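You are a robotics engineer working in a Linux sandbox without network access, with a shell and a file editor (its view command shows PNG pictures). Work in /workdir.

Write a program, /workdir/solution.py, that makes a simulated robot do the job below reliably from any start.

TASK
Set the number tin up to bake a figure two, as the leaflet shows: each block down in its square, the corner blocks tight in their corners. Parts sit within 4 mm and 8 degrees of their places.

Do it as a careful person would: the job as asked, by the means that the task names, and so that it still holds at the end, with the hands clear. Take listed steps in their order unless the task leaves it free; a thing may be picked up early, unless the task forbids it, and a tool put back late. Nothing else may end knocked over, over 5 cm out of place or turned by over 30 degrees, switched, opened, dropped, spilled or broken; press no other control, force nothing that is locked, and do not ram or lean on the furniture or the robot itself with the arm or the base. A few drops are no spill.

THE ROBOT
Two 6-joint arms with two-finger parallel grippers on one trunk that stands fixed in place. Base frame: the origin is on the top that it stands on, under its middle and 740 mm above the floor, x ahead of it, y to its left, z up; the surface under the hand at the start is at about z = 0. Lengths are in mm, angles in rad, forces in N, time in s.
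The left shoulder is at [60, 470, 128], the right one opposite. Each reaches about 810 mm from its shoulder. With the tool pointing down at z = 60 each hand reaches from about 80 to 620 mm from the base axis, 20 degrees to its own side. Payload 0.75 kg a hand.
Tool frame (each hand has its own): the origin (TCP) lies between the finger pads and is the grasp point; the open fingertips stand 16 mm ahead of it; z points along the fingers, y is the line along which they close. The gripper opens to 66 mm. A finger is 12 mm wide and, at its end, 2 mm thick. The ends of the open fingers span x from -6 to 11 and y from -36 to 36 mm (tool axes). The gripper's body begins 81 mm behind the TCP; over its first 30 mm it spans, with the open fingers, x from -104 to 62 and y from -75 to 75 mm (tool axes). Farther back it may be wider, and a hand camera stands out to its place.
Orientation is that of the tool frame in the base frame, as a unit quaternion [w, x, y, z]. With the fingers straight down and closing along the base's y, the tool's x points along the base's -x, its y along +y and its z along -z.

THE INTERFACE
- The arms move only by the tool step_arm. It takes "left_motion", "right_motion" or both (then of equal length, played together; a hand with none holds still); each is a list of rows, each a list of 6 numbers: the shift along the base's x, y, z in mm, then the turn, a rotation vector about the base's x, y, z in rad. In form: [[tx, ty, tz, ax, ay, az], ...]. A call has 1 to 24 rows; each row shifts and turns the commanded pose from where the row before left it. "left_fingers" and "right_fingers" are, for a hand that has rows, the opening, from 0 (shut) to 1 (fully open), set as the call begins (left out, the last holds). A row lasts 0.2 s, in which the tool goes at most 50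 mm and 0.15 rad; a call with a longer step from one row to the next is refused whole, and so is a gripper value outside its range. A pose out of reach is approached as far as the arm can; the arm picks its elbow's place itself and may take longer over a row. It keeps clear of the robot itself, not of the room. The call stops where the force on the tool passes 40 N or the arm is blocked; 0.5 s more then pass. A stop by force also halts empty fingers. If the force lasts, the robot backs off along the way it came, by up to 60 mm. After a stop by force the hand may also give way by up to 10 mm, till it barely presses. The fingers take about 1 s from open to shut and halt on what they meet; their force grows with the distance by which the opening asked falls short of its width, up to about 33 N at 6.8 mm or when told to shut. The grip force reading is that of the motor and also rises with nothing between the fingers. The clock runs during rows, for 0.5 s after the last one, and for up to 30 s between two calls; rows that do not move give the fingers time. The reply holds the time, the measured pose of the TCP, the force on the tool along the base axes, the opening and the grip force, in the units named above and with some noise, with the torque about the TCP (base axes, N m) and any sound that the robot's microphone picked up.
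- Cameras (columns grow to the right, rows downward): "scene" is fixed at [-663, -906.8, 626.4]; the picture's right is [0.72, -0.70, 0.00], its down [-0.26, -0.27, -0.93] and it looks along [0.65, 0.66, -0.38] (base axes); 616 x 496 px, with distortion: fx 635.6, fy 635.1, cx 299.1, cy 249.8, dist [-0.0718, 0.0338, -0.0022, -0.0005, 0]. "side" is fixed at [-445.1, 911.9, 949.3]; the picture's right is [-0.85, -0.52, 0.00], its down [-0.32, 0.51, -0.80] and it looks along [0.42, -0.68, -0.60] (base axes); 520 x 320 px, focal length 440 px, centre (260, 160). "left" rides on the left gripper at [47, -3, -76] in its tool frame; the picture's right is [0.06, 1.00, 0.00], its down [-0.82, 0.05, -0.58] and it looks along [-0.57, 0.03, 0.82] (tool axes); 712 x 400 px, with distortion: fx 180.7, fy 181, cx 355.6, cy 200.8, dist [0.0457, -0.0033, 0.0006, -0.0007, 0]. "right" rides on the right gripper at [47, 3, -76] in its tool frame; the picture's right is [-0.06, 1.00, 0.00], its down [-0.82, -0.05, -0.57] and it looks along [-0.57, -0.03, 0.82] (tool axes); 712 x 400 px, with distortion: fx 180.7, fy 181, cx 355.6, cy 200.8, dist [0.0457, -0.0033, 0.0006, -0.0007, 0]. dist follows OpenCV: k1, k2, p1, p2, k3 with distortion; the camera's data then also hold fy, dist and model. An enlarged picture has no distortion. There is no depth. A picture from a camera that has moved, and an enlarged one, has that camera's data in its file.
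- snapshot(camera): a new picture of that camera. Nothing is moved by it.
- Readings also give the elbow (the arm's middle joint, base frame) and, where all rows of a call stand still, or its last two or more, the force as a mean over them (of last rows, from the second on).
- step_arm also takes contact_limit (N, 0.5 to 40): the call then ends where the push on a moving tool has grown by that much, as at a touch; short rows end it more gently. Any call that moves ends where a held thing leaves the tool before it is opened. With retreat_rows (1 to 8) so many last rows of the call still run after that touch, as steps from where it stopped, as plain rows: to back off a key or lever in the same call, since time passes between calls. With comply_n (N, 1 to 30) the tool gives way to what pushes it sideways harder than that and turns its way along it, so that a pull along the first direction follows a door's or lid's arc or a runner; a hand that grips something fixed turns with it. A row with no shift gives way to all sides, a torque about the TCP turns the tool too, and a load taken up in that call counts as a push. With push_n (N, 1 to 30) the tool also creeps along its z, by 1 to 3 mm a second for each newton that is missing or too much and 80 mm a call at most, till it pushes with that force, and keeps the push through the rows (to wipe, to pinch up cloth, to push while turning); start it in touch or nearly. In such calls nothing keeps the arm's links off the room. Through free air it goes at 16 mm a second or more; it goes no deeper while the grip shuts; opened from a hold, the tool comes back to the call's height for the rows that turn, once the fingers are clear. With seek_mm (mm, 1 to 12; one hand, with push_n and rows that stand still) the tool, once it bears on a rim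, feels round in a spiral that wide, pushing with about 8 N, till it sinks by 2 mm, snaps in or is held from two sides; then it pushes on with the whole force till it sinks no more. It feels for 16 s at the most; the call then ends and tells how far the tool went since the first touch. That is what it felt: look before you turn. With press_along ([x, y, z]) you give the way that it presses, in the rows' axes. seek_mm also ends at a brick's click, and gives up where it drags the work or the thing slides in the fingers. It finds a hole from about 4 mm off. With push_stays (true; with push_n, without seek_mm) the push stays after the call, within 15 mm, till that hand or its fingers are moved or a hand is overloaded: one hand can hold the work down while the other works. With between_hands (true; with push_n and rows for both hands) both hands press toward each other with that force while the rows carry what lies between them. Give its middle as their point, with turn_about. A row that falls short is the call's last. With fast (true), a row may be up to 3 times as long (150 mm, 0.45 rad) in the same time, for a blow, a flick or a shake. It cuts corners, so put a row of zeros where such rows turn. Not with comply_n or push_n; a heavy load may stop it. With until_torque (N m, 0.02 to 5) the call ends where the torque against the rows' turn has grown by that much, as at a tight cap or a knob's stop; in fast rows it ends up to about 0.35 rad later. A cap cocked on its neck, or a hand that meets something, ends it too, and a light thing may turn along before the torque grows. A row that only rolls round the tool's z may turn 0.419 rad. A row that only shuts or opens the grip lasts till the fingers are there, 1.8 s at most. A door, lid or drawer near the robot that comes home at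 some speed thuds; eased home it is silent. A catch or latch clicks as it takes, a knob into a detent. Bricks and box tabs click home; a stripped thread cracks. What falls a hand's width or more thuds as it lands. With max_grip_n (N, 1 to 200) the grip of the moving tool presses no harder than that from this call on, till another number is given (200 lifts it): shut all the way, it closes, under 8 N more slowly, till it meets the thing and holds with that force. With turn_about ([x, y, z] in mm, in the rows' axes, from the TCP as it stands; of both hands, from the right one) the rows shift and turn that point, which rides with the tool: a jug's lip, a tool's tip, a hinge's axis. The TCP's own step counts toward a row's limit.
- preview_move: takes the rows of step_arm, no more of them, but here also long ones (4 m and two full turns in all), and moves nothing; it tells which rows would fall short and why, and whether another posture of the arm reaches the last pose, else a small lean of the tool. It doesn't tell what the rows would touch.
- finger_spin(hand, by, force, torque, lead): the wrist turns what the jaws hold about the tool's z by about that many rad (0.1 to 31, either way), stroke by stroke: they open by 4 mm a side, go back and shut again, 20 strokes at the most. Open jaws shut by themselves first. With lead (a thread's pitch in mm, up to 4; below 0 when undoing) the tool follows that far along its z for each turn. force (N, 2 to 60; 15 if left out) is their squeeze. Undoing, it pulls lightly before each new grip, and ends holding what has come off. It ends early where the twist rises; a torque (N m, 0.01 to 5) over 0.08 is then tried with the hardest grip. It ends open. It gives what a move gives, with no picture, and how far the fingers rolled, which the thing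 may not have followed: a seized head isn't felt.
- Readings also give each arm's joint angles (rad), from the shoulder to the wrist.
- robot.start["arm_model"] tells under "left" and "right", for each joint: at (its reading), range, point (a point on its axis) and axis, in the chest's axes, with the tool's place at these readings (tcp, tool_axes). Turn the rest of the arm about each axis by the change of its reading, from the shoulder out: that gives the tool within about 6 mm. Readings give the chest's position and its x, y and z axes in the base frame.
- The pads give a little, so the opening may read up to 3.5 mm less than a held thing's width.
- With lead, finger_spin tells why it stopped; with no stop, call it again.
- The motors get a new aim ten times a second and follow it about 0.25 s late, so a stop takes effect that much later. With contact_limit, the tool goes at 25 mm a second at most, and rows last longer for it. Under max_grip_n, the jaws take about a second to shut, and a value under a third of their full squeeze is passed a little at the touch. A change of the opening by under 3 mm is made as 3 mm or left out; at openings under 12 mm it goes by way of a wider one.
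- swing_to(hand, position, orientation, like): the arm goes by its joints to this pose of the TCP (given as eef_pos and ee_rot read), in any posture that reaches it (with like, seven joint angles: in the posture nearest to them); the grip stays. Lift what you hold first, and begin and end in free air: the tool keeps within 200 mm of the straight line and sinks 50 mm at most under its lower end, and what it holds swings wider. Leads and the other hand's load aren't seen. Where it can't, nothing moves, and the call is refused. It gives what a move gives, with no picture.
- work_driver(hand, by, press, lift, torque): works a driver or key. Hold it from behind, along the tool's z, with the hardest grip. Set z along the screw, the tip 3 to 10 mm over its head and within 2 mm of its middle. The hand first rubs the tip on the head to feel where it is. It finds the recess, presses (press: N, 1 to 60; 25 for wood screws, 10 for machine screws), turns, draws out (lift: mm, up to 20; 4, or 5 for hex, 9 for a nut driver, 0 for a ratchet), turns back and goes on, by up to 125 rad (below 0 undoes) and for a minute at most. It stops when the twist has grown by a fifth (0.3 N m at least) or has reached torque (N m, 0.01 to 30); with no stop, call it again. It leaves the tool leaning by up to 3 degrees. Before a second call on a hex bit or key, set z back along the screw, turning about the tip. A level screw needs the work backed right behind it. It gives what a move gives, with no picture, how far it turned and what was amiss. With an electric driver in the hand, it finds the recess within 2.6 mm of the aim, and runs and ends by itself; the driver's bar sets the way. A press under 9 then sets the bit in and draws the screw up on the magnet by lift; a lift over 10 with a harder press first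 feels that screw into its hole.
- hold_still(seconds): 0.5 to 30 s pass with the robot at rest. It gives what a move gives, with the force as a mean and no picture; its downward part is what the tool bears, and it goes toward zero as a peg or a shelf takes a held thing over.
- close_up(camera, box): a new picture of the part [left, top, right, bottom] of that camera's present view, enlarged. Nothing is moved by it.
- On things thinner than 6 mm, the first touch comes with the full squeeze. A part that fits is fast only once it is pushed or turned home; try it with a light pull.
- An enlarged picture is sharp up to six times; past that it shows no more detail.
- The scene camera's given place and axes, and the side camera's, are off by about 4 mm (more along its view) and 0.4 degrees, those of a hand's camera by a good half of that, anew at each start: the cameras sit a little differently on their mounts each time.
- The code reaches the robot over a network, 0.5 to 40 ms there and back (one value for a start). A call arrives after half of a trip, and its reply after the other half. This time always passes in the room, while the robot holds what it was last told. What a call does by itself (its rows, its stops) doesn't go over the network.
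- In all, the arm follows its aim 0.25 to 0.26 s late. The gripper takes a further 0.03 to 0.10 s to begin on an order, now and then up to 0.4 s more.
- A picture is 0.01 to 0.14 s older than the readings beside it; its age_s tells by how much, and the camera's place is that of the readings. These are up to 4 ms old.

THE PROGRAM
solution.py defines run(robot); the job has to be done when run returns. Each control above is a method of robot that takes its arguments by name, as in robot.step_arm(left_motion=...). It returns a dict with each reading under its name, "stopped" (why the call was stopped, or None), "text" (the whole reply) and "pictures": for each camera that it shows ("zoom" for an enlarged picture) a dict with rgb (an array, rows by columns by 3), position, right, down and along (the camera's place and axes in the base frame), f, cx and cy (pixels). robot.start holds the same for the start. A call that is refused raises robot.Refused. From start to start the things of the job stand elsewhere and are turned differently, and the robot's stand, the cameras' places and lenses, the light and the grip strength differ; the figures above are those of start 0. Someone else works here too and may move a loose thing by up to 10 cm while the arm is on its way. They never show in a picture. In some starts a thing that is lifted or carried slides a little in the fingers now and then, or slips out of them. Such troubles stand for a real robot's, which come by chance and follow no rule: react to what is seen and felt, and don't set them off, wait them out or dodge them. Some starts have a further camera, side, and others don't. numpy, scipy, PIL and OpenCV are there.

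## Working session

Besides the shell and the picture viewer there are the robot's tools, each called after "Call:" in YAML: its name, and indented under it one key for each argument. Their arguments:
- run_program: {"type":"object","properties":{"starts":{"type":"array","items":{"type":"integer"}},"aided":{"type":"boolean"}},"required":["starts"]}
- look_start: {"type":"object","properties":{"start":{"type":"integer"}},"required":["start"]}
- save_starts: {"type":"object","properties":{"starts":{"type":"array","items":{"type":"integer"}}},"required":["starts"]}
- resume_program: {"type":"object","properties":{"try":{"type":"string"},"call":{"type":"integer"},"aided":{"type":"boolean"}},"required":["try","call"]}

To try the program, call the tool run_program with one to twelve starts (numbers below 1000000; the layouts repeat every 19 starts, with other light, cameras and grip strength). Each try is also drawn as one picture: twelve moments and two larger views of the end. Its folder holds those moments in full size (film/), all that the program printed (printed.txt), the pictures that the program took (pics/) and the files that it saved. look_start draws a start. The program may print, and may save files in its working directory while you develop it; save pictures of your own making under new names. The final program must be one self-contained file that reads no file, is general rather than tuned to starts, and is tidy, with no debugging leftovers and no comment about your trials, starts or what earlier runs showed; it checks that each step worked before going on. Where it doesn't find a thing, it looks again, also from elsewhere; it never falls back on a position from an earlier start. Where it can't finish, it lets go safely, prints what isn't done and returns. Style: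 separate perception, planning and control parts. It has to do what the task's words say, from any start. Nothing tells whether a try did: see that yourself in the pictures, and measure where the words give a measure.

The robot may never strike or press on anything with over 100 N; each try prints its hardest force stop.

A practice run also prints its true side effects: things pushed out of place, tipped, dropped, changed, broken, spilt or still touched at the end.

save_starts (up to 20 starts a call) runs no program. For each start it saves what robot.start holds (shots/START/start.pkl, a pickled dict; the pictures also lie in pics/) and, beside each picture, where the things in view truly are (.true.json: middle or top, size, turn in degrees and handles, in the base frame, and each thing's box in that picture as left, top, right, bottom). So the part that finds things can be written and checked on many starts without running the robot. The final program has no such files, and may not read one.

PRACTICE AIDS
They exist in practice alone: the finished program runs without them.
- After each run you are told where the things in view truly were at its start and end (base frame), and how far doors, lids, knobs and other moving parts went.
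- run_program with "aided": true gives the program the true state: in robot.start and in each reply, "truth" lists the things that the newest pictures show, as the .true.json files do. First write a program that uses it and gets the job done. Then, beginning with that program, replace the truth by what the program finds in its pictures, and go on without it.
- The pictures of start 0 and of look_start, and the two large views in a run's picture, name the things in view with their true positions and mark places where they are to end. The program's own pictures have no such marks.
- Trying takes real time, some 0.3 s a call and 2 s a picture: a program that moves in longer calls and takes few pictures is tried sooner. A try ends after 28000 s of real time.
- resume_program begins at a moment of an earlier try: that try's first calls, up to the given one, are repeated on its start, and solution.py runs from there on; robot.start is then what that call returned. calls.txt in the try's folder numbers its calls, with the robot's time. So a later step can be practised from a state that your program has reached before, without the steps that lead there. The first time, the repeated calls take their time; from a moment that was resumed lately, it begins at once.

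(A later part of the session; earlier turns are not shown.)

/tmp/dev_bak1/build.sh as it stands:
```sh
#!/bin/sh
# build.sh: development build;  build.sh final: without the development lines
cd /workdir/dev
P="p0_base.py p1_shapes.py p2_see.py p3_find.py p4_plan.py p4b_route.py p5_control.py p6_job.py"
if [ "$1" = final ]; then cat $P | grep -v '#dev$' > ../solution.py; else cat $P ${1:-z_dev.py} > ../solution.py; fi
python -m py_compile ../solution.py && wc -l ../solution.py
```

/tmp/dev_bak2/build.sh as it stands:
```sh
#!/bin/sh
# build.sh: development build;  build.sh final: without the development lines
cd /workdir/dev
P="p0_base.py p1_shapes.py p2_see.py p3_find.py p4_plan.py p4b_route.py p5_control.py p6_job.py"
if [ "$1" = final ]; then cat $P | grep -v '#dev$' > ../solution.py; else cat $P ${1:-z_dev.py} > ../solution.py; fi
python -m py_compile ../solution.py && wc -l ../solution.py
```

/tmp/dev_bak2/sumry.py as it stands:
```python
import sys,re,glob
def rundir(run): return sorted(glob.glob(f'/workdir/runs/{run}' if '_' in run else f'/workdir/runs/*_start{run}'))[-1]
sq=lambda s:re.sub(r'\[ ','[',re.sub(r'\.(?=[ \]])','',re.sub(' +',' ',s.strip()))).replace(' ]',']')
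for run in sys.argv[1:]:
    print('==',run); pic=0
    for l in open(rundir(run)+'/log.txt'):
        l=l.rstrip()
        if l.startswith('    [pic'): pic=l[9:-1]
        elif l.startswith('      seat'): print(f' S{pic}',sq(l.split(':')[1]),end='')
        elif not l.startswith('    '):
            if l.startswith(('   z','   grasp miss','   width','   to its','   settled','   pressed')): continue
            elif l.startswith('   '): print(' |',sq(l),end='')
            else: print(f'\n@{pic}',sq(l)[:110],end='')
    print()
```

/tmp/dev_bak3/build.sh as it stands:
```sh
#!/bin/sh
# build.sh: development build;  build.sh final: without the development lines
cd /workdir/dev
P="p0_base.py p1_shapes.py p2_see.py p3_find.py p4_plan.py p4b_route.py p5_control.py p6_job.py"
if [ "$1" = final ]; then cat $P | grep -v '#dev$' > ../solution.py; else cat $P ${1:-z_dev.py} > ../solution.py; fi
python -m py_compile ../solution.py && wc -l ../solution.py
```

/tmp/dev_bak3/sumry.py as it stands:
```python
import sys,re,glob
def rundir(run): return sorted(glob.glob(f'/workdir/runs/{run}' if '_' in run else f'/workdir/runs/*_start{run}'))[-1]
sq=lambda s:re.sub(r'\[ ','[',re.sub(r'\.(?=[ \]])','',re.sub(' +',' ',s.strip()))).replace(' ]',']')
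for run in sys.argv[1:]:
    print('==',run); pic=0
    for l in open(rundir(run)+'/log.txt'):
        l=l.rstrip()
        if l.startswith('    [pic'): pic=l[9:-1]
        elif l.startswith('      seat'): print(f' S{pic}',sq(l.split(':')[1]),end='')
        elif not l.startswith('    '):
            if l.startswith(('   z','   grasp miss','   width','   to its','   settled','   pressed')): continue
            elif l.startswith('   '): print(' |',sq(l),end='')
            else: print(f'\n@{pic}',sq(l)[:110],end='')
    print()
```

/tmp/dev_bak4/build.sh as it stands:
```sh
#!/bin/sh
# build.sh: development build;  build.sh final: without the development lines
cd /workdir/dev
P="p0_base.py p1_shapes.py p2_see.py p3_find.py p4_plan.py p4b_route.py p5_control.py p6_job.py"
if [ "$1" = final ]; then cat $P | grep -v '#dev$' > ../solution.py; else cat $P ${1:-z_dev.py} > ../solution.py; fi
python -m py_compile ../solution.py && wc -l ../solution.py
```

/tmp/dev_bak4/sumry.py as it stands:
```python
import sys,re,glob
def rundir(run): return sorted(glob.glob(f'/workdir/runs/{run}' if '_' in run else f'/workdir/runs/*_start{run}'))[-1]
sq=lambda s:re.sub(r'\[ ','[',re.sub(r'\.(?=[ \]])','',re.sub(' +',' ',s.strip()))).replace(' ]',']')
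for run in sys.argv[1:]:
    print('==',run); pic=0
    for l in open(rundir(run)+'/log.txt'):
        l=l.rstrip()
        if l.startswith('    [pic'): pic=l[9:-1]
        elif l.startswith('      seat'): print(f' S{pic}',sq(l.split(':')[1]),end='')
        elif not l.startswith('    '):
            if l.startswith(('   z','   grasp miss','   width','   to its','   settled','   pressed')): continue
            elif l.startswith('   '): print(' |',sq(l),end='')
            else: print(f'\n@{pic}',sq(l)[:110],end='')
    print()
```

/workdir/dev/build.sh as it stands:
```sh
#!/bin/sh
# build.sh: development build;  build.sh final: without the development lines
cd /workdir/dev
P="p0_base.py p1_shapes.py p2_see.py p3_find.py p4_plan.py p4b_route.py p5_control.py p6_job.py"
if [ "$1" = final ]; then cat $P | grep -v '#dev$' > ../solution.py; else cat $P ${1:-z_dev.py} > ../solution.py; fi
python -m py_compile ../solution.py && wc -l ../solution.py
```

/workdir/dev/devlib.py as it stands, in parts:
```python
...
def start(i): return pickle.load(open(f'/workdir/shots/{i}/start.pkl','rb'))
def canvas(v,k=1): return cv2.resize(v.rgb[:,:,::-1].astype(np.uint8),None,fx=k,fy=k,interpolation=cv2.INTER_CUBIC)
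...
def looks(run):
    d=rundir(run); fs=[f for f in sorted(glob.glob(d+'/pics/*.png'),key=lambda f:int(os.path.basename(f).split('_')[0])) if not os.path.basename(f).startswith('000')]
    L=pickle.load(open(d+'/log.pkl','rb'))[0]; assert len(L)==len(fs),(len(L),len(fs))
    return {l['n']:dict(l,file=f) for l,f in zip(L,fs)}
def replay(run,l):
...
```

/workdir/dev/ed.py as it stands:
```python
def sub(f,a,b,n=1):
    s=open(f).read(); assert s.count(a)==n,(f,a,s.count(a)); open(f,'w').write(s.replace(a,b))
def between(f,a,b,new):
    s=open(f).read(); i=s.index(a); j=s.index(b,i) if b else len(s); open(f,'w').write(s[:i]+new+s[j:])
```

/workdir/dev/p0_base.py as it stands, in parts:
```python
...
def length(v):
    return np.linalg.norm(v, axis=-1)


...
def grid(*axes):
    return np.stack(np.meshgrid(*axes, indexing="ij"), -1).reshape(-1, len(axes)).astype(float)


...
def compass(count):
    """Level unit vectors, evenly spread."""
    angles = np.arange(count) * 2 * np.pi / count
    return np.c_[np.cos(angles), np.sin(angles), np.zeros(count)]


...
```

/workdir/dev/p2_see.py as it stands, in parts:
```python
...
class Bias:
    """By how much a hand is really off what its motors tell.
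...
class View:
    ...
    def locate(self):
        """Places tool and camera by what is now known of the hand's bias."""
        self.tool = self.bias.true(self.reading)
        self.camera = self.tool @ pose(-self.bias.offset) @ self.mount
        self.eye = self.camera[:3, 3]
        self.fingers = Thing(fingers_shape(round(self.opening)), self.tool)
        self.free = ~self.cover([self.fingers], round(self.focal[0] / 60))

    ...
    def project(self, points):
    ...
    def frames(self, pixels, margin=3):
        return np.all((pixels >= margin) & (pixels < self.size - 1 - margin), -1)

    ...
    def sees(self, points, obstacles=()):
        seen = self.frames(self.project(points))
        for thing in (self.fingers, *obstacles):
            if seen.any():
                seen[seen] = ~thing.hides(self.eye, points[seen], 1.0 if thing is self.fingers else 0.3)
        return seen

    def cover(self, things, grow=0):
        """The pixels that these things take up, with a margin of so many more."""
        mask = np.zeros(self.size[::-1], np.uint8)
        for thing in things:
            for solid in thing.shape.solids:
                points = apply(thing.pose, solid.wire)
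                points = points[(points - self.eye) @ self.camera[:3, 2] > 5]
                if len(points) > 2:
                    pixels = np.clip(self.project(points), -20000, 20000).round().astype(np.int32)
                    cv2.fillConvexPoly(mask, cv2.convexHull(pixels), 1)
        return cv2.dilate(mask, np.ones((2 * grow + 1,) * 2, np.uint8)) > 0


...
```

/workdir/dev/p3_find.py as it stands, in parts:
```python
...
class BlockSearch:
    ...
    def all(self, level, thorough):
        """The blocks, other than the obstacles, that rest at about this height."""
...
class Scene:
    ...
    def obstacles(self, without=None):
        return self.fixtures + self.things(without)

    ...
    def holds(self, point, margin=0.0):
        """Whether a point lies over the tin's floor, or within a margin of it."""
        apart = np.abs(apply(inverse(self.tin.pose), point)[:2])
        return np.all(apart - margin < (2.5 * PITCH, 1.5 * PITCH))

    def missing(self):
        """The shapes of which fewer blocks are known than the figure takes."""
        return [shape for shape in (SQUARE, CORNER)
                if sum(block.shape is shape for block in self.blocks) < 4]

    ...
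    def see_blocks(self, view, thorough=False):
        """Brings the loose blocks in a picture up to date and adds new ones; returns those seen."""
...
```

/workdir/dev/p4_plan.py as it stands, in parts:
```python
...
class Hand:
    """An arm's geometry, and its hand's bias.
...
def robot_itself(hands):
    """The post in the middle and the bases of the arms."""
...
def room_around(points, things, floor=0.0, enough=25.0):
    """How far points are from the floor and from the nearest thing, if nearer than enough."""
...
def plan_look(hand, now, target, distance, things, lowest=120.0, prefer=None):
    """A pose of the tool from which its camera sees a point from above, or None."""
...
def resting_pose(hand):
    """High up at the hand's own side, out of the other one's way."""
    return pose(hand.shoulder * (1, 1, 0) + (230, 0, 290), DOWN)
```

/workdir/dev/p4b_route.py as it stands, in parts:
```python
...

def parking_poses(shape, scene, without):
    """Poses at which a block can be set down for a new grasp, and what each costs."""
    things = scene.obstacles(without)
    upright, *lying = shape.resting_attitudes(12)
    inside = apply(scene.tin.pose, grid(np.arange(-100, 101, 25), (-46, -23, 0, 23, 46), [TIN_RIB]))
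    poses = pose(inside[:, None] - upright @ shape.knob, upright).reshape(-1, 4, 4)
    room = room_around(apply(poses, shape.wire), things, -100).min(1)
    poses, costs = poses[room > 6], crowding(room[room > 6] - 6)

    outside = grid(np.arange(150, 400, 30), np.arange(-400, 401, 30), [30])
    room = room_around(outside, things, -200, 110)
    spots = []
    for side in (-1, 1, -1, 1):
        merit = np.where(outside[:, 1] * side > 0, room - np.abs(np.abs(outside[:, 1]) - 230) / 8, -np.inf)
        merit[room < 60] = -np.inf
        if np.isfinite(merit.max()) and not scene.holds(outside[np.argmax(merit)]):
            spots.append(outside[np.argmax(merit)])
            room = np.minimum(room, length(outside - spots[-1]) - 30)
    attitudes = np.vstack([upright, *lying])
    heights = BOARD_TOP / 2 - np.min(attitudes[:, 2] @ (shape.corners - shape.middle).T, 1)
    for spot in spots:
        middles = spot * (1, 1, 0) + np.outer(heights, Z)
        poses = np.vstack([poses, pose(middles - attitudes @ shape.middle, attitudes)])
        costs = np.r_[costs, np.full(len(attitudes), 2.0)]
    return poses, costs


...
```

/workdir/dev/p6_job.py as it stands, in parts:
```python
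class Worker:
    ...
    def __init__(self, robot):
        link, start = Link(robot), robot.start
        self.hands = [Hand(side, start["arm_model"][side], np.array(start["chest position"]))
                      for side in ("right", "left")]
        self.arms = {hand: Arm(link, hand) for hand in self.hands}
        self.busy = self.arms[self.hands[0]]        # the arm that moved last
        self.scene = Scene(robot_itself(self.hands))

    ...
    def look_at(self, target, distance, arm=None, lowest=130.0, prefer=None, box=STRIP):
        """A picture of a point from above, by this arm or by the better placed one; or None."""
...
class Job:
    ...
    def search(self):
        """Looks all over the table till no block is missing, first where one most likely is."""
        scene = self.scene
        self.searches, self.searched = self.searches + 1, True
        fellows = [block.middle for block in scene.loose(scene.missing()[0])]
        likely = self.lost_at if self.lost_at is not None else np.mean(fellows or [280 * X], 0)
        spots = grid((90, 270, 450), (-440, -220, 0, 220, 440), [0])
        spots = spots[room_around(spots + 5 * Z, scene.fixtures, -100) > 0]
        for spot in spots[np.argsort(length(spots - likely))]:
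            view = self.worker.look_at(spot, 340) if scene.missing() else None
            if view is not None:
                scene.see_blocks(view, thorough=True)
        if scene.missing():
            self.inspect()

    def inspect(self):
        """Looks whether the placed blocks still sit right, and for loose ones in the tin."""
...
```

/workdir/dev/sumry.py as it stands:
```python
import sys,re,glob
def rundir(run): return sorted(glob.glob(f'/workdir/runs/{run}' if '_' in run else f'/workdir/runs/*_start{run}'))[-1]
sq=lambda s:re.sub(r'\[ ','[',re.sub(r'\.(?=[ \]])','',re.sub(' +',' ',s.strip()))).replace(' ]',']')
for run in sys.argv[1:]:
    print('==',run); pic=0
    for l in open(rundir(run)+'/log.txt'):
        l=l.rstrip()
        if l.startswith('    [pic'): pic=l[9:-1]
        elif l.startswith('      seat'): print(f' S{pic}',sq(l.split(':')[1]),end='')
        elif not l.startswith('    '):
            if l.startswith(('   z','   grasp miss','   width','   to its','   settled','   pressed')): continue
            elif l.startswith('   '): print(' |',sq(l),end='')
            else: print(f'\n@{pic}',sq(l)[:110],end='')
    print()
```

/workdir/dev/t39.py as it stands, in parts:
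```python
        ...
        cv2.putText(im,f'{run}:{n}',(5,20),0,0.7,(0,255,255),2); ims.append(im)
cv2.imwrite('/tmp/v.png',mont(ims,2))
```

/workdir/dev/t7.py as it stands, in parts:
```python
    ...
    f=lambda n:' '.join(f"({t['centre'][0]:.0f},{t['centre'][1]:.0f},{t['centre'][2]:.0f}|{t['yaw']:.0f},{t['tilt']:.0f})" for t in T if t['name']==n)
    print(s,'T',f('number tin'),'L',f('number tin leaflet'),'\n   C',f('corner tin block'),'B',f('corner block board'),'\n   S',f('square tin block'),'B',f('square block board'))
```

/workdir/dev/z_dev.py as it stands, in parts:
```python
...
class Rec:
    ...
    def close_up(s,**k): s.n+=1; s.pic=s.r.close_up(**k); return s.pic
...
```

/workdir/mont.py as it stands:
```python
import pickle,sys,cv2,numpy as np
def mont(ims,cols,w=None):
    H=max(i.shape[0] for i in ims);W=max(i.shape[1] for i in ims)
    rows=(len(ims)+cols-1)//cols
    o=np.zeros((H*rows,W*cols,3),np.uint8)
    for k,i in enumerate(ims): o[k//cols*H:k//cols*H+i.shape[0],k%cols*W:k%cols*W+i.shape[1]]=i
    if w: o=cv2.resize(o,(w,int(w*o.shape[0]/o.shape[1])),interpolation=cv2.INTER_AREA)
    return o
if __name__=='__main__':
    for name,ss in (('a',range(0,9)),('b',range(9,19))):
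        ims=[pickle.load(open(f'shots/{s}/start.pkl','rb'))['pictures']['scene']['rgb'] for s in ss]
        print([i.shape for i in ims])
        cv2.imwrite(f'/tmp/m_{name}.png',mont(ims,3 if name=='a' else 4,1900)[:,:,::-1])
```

```bash
cd /workdir/dev; python final_check.py 017; cat final_check.py; python sumry.py 017_start123 | cut -c1-170 | tail -50
```

```text
017_start123 max xy 2.3 z 0 yaw 1 tilt 0 
017_start133 max xy 1.1 z 0 yaw 1 tilt 0 
017_start134 max xy 1.6 z 0 yaw 1 tilt 0 
017_start135 max xy 1.6 z 0 yaw 1 tilt 0 
017_start136 max xy 1.4 z 0 yaw 2 tilt 0 
017_start138 max xy 1.6 z 0 yaw 0 tilt 0 
017_start139 max xy 1.4 z 0 yaw 1 tilt 0 
017_start140 max xy 1.0 z 0 yaw 1 tilt 0 
017_start142 max xy 2.1 z 0 yaw 1 tilt 0 
017_start143 max xy 1.4 z 0 yaw 1 tilt 0 
017_start147 max xy 1.3 z 0 yaw 1 tilt 0 
017_start161 max xy 2.0 z 0 yaw 2 tilt 0 
"""Checks the last logged truth of each run against the figure."""
from devlib import *
for d in sorted(glob.glob(f'/workdir/runs/{sys.argv[1]}_start*'),key=lambda d:int(d.split('start')[-1])):
    L=pickle.load(open(d+'/log.pkl','rb'))[0]; T=L[-1]['truth']; tin=[t for t in T if t['name']=='number tin']
    if not tin: print(d,'no tin in last look'); continue
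    F=flat_pose(*tin[0]['centre'][:2],0,wrap(tin[0]['yaw']+90,180)*DEG); out=[]
    for pl in FIGURE_TWO:
        B=[(apply(inverse(F),t['centre'])-pl.pose[:3,3]-33*Z,t) for t in T if t['name']==pl.shape.name+' tin block']
        c,t=min(B,key=lambda b:length(b[0])); a=wrap(t['yaw']-(yaw_of(F)+pl.yaw)/DEG,90 if pl.shape is SQUARE else 360)
        out.append((length(c[:2]),abs(c[2]),abs(a),t['tilt']))
    o=np.array(out); print(os.path.basename(d),'max xy %.1f z %.0f yaw %.0f tilt %.0f'%tuple(o.max(0)),'' if (o.max(0)<(2.6,0.6,4,1.5)).all() else f'<<< {np.flatnonzero((o>=(2.6,0.6,4,1.5)).any(1))}')
== 017_start123

@16 leaflet (230, 50, 0) (array([484., -23., -1]), 0, 80, np.float64(0.87))
@16 upper left square: left cost 0.3 width 15.0 tilt 0 from [245 240 37] leaning 2
@21 Trying again: the square is no longer where it was.
@24 upper left square: left cost 0.3 width 15.0 tilt 0 from [375 222 34] leaning 1
@32 Trying again: a move was stopped: stopped in row 6 (left hand): the held thing left the tool; the commanded po
@36 upper left square: left cost 0.3 width 15.0 tilt 0 from [274 217 32] leaning 0 S62 [-0.7 0 -0.1] [-0.2 -0.2 0] S64 [-0.7 0.2 -0.2] [-0.3 -0.2 -0.2]
@64 upper middle square: left cost 0.5 width 15.0 tilt 0 from [362 223 34] leaning 1 S89 [0.1 -0.1 0] [-0.2 0.2 -0.4] S91 [0 -0 0] [-0.2 0.3 -0.4]
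@91 lower right square: left cost 0.3 width 15.0 tilt 0 from [431 287 33] leaning 1 S118 [-0.1 0.4 -0] [-0.1 -0.2 0.6] S120 [-0.2 0.3 -0.1] [-0 -0.2 0.5]
@120 lower middle square: left cost 0.2 width 15.0 tilt 0 from [315 328 34] leaning 1 S147 [0.5 -0.3 -0.1] [0.1 -0 0] S149 [0.3 -0.1 0.1] [0.2 0.2 -0.1]
@149 top left corner: right cost 9.2 width 15.0 tilt 10 from [397 -297 35] leaning 2 | to (array([229., 71., 6]), 0)
@172 top left corner: left cost 3.8 width 15.0 tilt 0 from [206 82 33] leaning 0 S205 [0.3 -0.1 0.1] [0.1 -0.1 0.1] S207 [0.2 -0.1 -0.1] [-0 0 0.1]
@207 top right corner: right cost 4.0 width 15.0 tilt 15 from [305 -202 35] leaning 1 S238 [0.3 1 -0.1] [-0.1 -0 -0.6] S240 [0.3 0.9 -0.1] [-0 -0 -0.4]
@240 middle left corner: right cost 8.3 width 15.0 tilt 20 from [226 -321 24] leaning 1 S269 [0.3 0.4 0] [0.1 0.1 -0.1] S271 [-0.1 -0.2 0.7] [-0.1 -0.1 -0.4]
@271 middle right corner: right cost 24.6 width 45.4 tilt 90 from [209 -86 18] leaning 90 | to (array([305., -247., 29]), 90)
@289 middle right corner: right cost 14.9 width 15.0 tilt 45 from [299 -219 23] leaning 91 | to (array([159., -229., 4]), 0)
@307 middle right corner: right cost 3.2 width 15.0 tilt 0 from [149 -218 22] leaning 2
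@315 Trying again: a move was stopped: stopped in row 8 (right hand): the held thing left the tool; the commanded p S350 [-0.8 0.5 -0.1] [0.1 0 -0.4] S350 [0 0.4 -0.1] [0
@350 Trying again: no corner block is to be found. S352 [-0.8 0.5 -0.1] [0.1 0 -0.4] S352 [-0.1 0.4 -0.1] [0.1 0.1 -0.5] S352 [-0.3 -0.1 -0.1] [0 -0.1 -0.7] S352 [0.6 -0 
@385 Trying again: no corner block is to be found. S388 [-0.9 0.4 -0] [0 0.1 -0.7] S388 [-0.1 0 -0] [-0 0.1 -0.4] S388 [-0.2 -0.3 -0] [-0 -0.2 -0.7] S388 [0.5 -0.3 -0] [0
@411 middle right corner: right cost 17.4 width 15.0 tilt 60 from [10 -305 14] leaning 94 | to (array([288., -217., 4]), 0)
@433 middle right corner: right cost 3.2 width 15.0 tilt 0 from [300 -219 23] leaning 1 S463 [-0.6 -0.3 -0.1] [-0 -0 0.4] S465 [-0.6 -0.3 -0.1] [0 -0 0.6] S468 [-0.8 0.4 
```

```bash
cd /workdir/dev; sed -n '/pic 307/,/pic 413/p' ../runs/017_start123/log.txt | grep -v "worths\|seat \|tin hits" | cut -c1-150 | tr '\n' '|' | sed 's/  */ /g' | cut -c1-3000; python - <<'E'
from devlib import *
L=looks('017_start123'); ims=[]
for n in sorted(L):
    if 315<n<413:
        v,sc,load=replay('',L[n]); P=np.array([10,-305,20.]); u=v.project(P)
        T=[t for t in (L[n]['truth'] or []) if t['name'].startswith('corner tin') and t['centre'][1]<-150]
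        if v.frames(u) and (P-v.eye)@v.camera[:3,2]>0:
            im=canvas(v,1); cv2.circle(im,tuple(u.astype(int)),30,(0,255,255),1); cv2.putText(im,str(n),(5,20),0,0.7,(0,255,255),2); ims.append(im); print(n,v.eye.round(),[(t['centre'],t['tilt']) for t in T])
cv2.imwrite('/tmp/v.png',mont(ims,2))
E
```

```text
 [pic 307]| corner at [ 150. -220. 29.] worth 0.93 moved [-0.3 1.1 -6.7] [-1.6 -1.8 -0.5]|middle right corner: right cost 3.2 width 15.0 tilt 0 from [ 149. -218. 22.] leaning 2 | [pic 311]| corner at [ 149. -218. 22.] worth 0.80 moved [-7.2 0.2 4.9] [0.4 4.8 0.6]| [pic 313]| corner at [ 144. -219. 27.] worth 0.89 moved [ 2.6 1.1 -3.4] [ 1.1 -3.5 -0.4]| [pic 315]| corner at [ 145. -218. 24.] worth 0.89 moved [-0.3 0.1 -0.2] [ 0.1 -0.2 -0.2]| grasp miss [1.4 0.1 1.9]| width 13.0|Trying again: a move was stopped: stopped in row 8 (right hand): the held thing left the tool; the commanded pose is now the measured one.| [pic 319]| [pic 321]| [pic 323]| [pic 325]| [pic 327]| [pic 329]| [pic 331]| [pic 333]| [pic 335]| [pic 339]| [pic 341]| [pic 343]| [pic 345]| [pic 347]| [pic 350]| tin near hits 60 support 0.22 doubt 1.00|Trying again: no corner block is to be found.| [pic 352]| [pic 354]| [pic 356]| [pic 358]| [pic 360]| [pic 362]| [pic 364]| [pic 368]| [pic 370]| [pic 372]| [pic 375]| [pic 377]| [pic 380]| [pic 382]| [pic 385]| tin near hits 257 support 0.59 doubt 0.96|Trying again: no corner block is to be found.| [pic 388]| tin near hits 330 support 0.83 doubt 1.00| [pic 390]| [pic 392]| [pic 394]| [pic 396]| [pic 399]| [pic 402]| [pic 405]| [pic 408]| [pic 411]| new corner [ 10. -305. 14.] tilt 94|middle right corner: right cost 17.4 width 15.0 tilt 60 from [ 10. -305. 14.] leaning 94 | [pic 415]| corner at [ 10. -305. 14.] worth 0.77 moved [-1.3 -9. -5. ] [ 0.8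 4.4 -4.6]| [pic 417]| corner at [ 9. -312. 11.] worth 0.89 moved [0.3 2.9 0.8] [-0.3 0.2 -0.7]| [pic 419]| corner at [ 10. -309. 12.] worth 0.84 moved [0.2 0.9 0.3] [ 0.1 0. -0.5]| grasp miss [0.1 1.8 3.7]| [pic 421]| corner at [ 10. -308. 12.] worth 0.87 moved [0.2 0.1 0. ] [ 0.2 -0. 0.1]| grasp miss [0.7 0.1 0.7]| width 13.0| [pic 424]| held worth 0.79 moved [-0.2 0.1 0.2] [-1.3 0.3 -0.9]| to (array([ 288., -217., 4.]), 0)| [pic 427]| held worth 0.87 moved [-1.2 0.5 0.5] [-0.3 -0.8 0.2]| [pic 433]| corner at [ 300. -219. 30.] worth 0.91 moved [-0.3 -0.2 -6.6] [-0.5 -0.3 -1.2]|middle right corner: right cost 3.2 width 15.0 tilt 0 from [ 300. -219. 23.] leaning 1 | [pic 437]| corner at [ 300. -219. 23.] worth 0.53 moved [11.5 3. -3.1] [ 2.8 -10.4 -0.8]| unseen corner [ 305. -217. 32.] tilt 1 shown 1.00 again True| [pic 439]| corner at [ 305. -217. 32.] worth 0.88 moved [-0.5 0.4 -0.5] [-0.1 -0.2 -0.2]| [pic 441]| corner at [ 305. -216. 32.] worth 0.88 moved [-0.4 0. 0. ] [-0. -0. -0.2]| grasp miss [0.3 1. 0.9]| width 13.0| [pic 444]| held worth 0.83 moved [ 0.1 -1. 1.9] [0.9 0.7 0.5]| to its place| [pic 447]| held worth 0.82 moved [-0.1 0. 0.1] [-0. -0. -0.5]| z 98: off aim [2.9 2.7 0.2] [ 0.2 -0.4 -0.3]| [pic 449]| held worth 0.84 moved [ 0. 0. -0.] [-0.1 0. -0.1]| z 60: off aim [0.3 2.1 2.1] [ 0.3 -0. 0.3]| [pic 452]| held worth 0.84 moved [-0.2 -0.2 0. ] [-0.1 -0.1 0. ]| z 16: off aim [-0.6 -0.7 0.8] [-0.1 -0. 0. ]| [pic 454]| held worth 0.85 moved [0.1 0.2 0.1] [-0. 0. -0.]| z 10: off 
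319 [ 171. -208.  320.] [([27.0, -299.0, 25.0], 90)]
321 [ 115. -198.  340.] [([27.0, -299.0, 25.0], 90)]
329 [ 273. -471.  346.] [([27.0, -299.0, 25.0], 90)]
411 [  63. -213.  335.] [([27.0, -299.0, 25.0], 90)]
```

View /tmp/v.png

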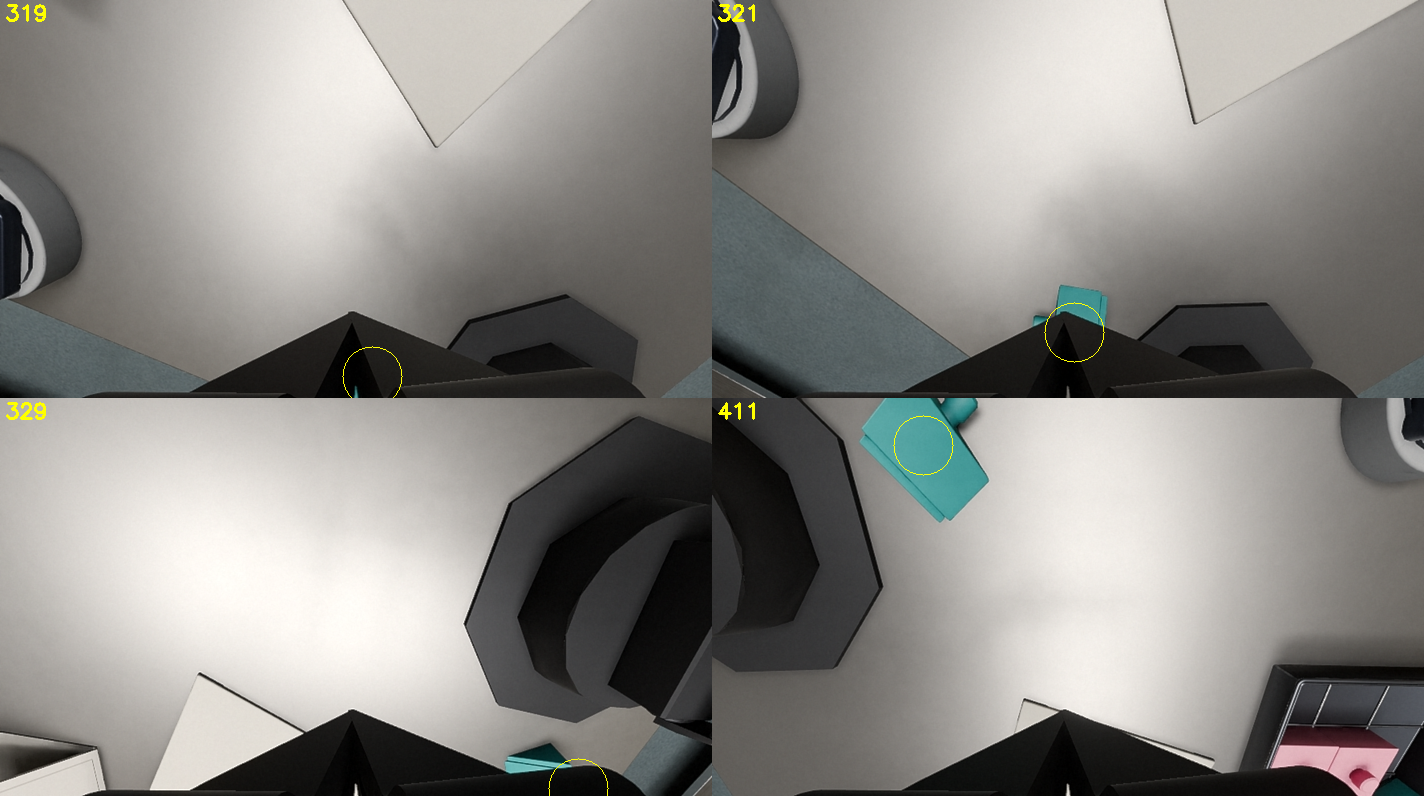

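```bash
cd /workdir/dev; python - <<'E'
from ed import *
between('p6_job.py','''        spots = grid((90, 270, 450)''','''        if scene.missing():
            self.inspect()''','''        unseen = free_spots(scene)
        while scene.missing() and len(unseen):
            spot = unseen[np.argmin(length(unseen - likely))]
            unseen = unseen[length(unseen - spot) > 60]
            view = self.worker.look_at(spot, 340)
            if view is not None:
                scene.see_blocks(view, thorough=True)
                unseen = unseen[~view.would_show(unseen, scene.obstacles())]
''')
sub('p2_see.py','''    def cover(self, things, grow=0):
''','''    def would_show(self, points, obstacles):
        """Whether a block at each of these points would be near enough and in full view."""
        clear = np.all([self.sees(points + 30 * way) for way in compass(4)], 0)
        return clear & self.sees(points, obstacles) & (length(points - self.eye) < 500)

    def cover(self, things, grow=0):
''')
sub('p4b_route.py','''def parking_poses(shape, scene, without):
''','''def free_spots(scene):
    """Points over all parts of the table, outside the tin, where a block could lie."""
    spots = grid(np.arange(-20, 560, 35), np.arange(-490, 491, 35), [20])
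    spots = spots[room_around(spots, scene.obstacles(), -100) > 15]
    return spots[[not scene.holds(spot) for spot in spots]]


def parking_poses(shape, scene, without):
''')
E
cat > t45.py <<'E'
# simulates the coverage search
from devlib import *
run,n=sys.argv[1].split(':'); L=looks(run); l=L[int(n)]; v,sc,_=replay(run,l); st=start(0)
H=[Hand(s,st['arm_model'][s],np.array(st['chest position'])) for s in('right','left')]; sc.fixtures=robot_itself(H)
now={h:resting_pose(h) for h in H}; unseen=free_spots(sc); likely=np.array([150,-220,0.]); k=0; print(len(unseen)); t0=time.time()
while len(unseen):
    spot=unseen[np.argmin(length(unseen-likely))]; unseen=unseen[length(unseen-spot)>60]; tool=None
    for share in (1,.85,.7):
        for h in sorted(H,key=lambda h:-spot@h.outward):
            if tool is None: tool=plan_look(h,now[h],spot,share*340,sc.obstacles(),130); hh=h
    if tool is None: print(spot,'none'); continue
    now[hh]=tool; v.bias=Bias(); v.reading=tool; v.opening=0; v.locate(); k+=1
    unseen=unseen[~v.would_show(unseen,sc.obstacles())]; print(k,hh.side[0],spot[:2],len(unseen),end=' | ')
print(time.time()-t0)
E
python t45.py 017_start123:321
```

```text
357
1 r [ 155. -210.] 296 | 2 r [  50. -210.] 265 | 3 r [ 260. -210.] 227 | 4 r [ -20. -140.] 217 | 5 r [ 365. -210.] 185 | 6 r [ 400. -140.] 179 | 7 r [ 400. -350.] 161 | 8 l [120.  70.] 130 | 9 l [15. 70.] 108 | 10 r [470. -70.] 105 | 11 l [225. 140.] 82 | 12 l [330. 140.] 69 | 13 l [435. 175.] 61 | 14 l [365. 280.] 39 | 15 l [ 15. 315.] 34 | 16 l [120. 350.] 29 | 17 l [400. 350.] 13 | 18 l [505. 385.] 3 | 19 l [540. 455.] 0 | 0.13913750648498535
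```

View /workdir/runs/017_start134/film.png

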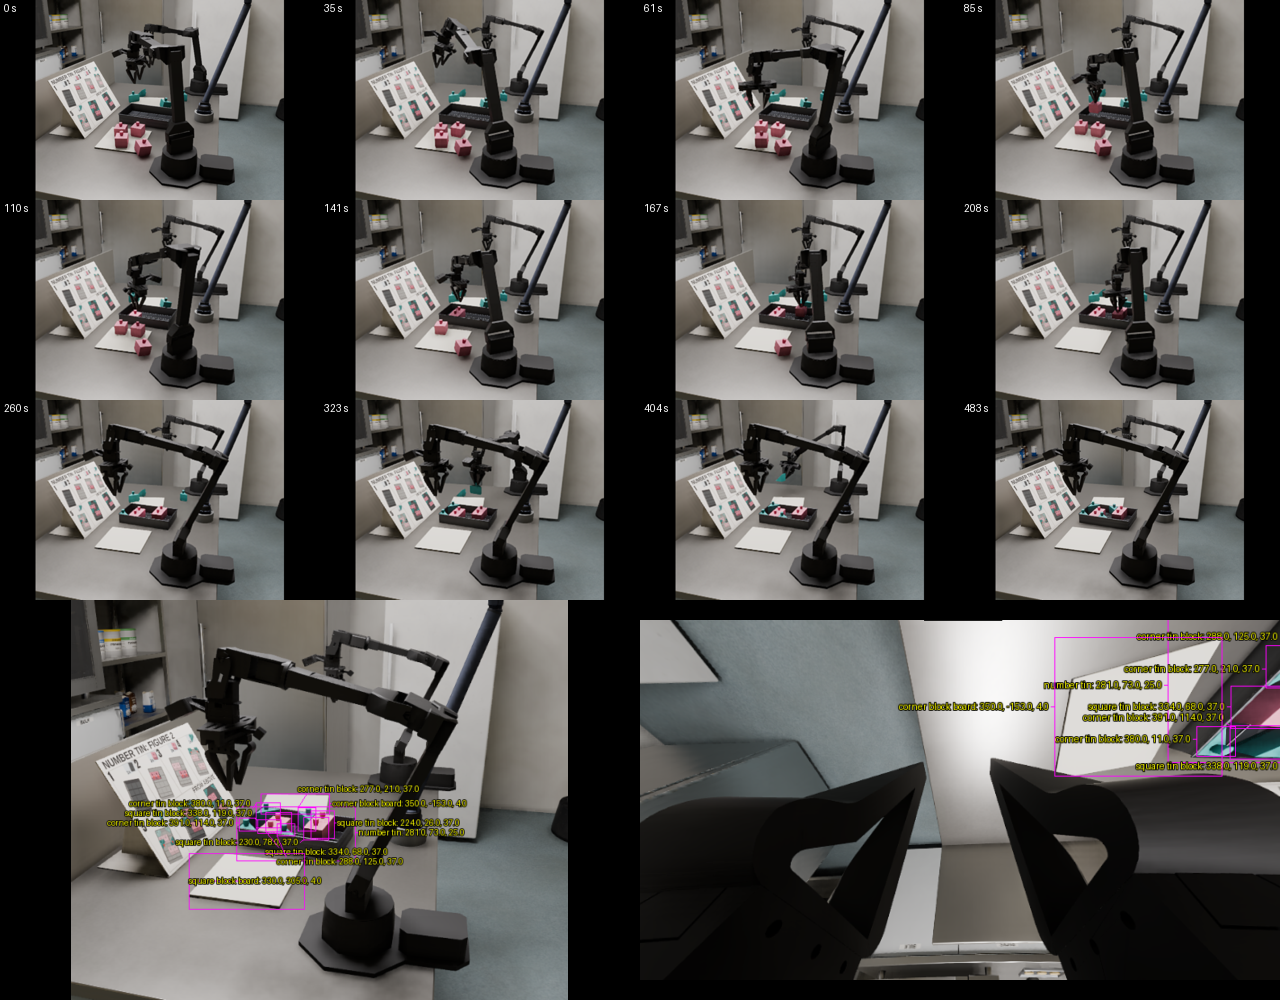

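```bash
cd /workdir/dev; ls ../runs | head -20 | tr '\n' ' '; cat > z_leaf.py <<'E'

def run(robot):
    t=[t for t in robot.start['truth'] if 'leaflet' in t['name']][0]; p=robot.start['pictures']['scene']
    c=np.array(t['centre'])-np.array(p['position']); u=p['cx']+p['f']*(c@p['right'])/(c@p['along']); v=p['cy']+p['f']*(c@p['down'])/(c@p['along'])
    z=robot.close_up(camera='scene',box=[int(u-75),int(v-70),int(u+75),int(v+70)])['pictures']['zoom']
    cv2.imwrite('leaf.png',np.asarray(z['rgb'])[:,:,::-1])
E
./build.sh z_leaf.py
```

```text
002_start4 003_start4 004_start1 005_start4 006_start4 007_start4 008_start4 009_start19 009_start20 009_start21 009_start22 009_start23 009_start24 009_start25 009_start26 009_start27 009_start28 010_start12 011_start12 011_start25 2215 ../solution.py
```

Call:
run_program:
  starts: [134,123]
  aided: true

```text
start 134: the program ran to its end; ended at 0 s after 1 calls; force stops 0; side effects: none; picture: runs/018_start134/film.png
truly, at the start (base frame, mm): number tin middle [281.0, 73.0, 25.0], turned 84.0 degrees; square tin block middle [217.0, 396.0, 39.0], turned 40.0 degrees; square tin block middle [282.0, 257.0, 41.0], turned -97.0 degrees; square tin block middle [321.0, 362.0, 41.0], turned 103.0 degrees; square tin block middle [355.0, 281.0, 41.0], turned 6.0 degrees; corner tin block middle [224.0, -106.0, 38.0], turned -146.0 degrees; corner tin block middle [133.0, -275.0, 33.0], turned 163.0 degrees; corner tin block middle [430.0, -145.0, 41.0], turned 82.0 degrees; corner tin block middle [429.0, -296.0, 25.0], turned -19.0 degrees; corner block board middle [350.0, -153.0, 4.0], turned -81.0 degrees; square block board middle [330.0, 305.0, 4.0], turned -90.0 degrees; number tin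 leaflet middle [599.0, 128.0, 133.0], turned -92.0 degrees
truly, at the end (base frame, mm): number tin middle [281.0, 73.0, 25.0], turned 84.0 degrees; square tin block middle [217.0, 396.0, 39.0], turned 40.0 degrees; square tin block middle [282.0, 257.0, 41.0], turned -97.0 degrees; square tin block middle [321.0, 362.0, 41.0], turned 103.0 degrees; square tin block middle [355.0, 281.0, 41.0], turned 6.0 degrees; corner tin block middle [224.0, -106.0, 38.0], turned -146.0 degrees; corner tin block middle [133.0, -275.0, 33.0], turned 163.0 degrees; corner tin block middle [430.0, -145.0, 41.0], turned 82.0 degrees; corner tin block middle [429.0, -296.0, 25.0], turned -19.0 degrees; corner block board middle [350.0, -153.0, 4.0], turned -81.0 degrees; square block board middle [330.0, 305.0, 4.0], turned -90.0 degrees; number tin leaflet middle [599.0, 128.0, 133.0], turned -92.0 degrees

start 123: the program ran to its end; ended at 0 s after 1 calls; force stops 0; side effects: none; picture: runs/018_start123/film.png
truly, at the start (base frame, mm): number tin middle [306.0, 28.0, 25.0], turned -93.0 degrees; square tin block middle [300.0, 329.0, 41.0], turned -88.0 degrees; square tin block middle [257.0, 238.0, 41.0], turned -84.0 degrees; square tin block middle [423.0, 291.0, 41.0], turned 77.0 degrees; square tin block middle [371.0, 217.0, 41.0], turned -94.0 degrees; corner tin block middle [201.0, -91.0, 25.0], turned -118.0 degrees; corner tin block middle [232.0, -328.0, 33.0], turned -66.0 degrees; corner tin block middle [317.0, -209.0, 41.0], turned -102.0 degrees; corner tin block middle [402.0, -289.0, 41.0], turned -16.0 degrees; square block board middle [326.0, 268.0, 4.0], turned -94.0 degrees; corner block board middle [324.0, -207.0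, 4.0], turned -110.0 degrees; number tin leaflet middle [576.0, -22.0, 133.0], turned -89.0 degrees
truly, at the end (base frame, mm): number tin middle [306.0, 28.0, 25.0], turned -93.0 degrees; square tin block middle [300.0, 329.0, 41.0], turned -88.0 degrees; square tin block middle [257.0, 238.0, 41.0], turned -84.0 degrees; square tin block middle [423.0, 291.0, 41.0], turned 77.0 degrees; square tin block middle [371.0, 217.0, 41.0], turned -94.0 degrees; corner tin block middle [201.0, -91.0, 25.0], turned -118.0 degrees; corner tin block middle [232.0, -328.0, 33.0], turned -66.0 degrees; corner tin block middle [317.0, -209.0, 41.0], turned -102.0 degrees; corner tin block middle [402.0, -289.0, 41.0], turned -16.0 degrees; square block board middle [326.0, 268.0, 4.0], turned -94.0 degrees; corner block board middle [324.0, -207.0, 4.0], turned -110.0 degrees; number tin leaflet middle [576.0, -22.0, 133.0], turned -89.0 degrees
```

```bash
cd /workdir/dev; ./build.sh; python - <<'E'
from devlib import *
ims=[cv2.imread(f'/workdir/runs/018_start{s}/leaf.png') for s in (134,123)]
L=looks('017_start134'); v,sc,_=replay('',L[max(L)]); top=canvas(v,1)
ims=[cv2.resize(i,(750,700),interpolation=cv2.INTER_CUBIC) for i in ims]
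out=np.zeros((1100,1500,3),np.uint8); out[:700]=np.hstack(ims); out[700:,:712]=top; print(v.camera[:3,:3].T)
cv2.imwrite('/tmp/v.png',out)
E
```

```text
2242 ../solution.pyTraceback (most recent call last):
  File "<stdin>", line 5, in <module>
ValueError: could not broadcast input array from shape (398,712,3) into shape (400,712,3)
```

View /tmp/v.png

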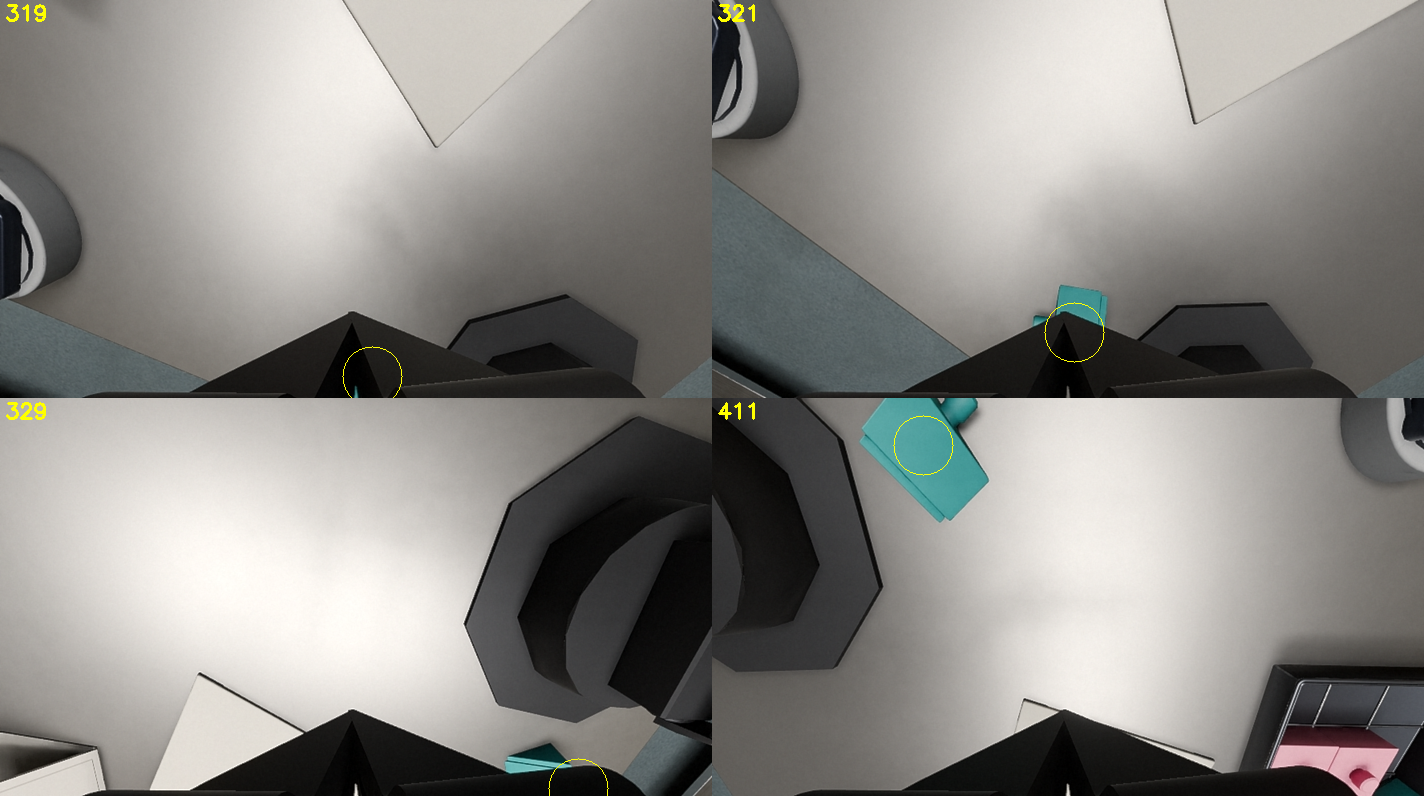

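```bash
cd /workdir/dev; python - <<'E'
from devlib import *
ims=[cv2.imread(f'/workdir/runs/018_start{s}/leaf.png') for s in (134,123)]
L=looks('017_start134'); v,sc,_=replay('',L[max(L)]); top=canvas(v,1)
ims=[cv2.resize(i,(750,700),interpolation=cv2.INTER_CUBIC) for i in ims]
out=np.zeros((1100,1500,3),np.uint8); out[:700]=np.hstack(ims); out[700:700+len(top),:712]=top; print(v.camera[:3,:3].T)
cv2.imwrite('/tmp/v.png',out)
E
```

```text
[[-1.   -0.06  0.  ]
 [-0.05  0.82  0.57]
 [-0.04  0.56 -0.82]]
```

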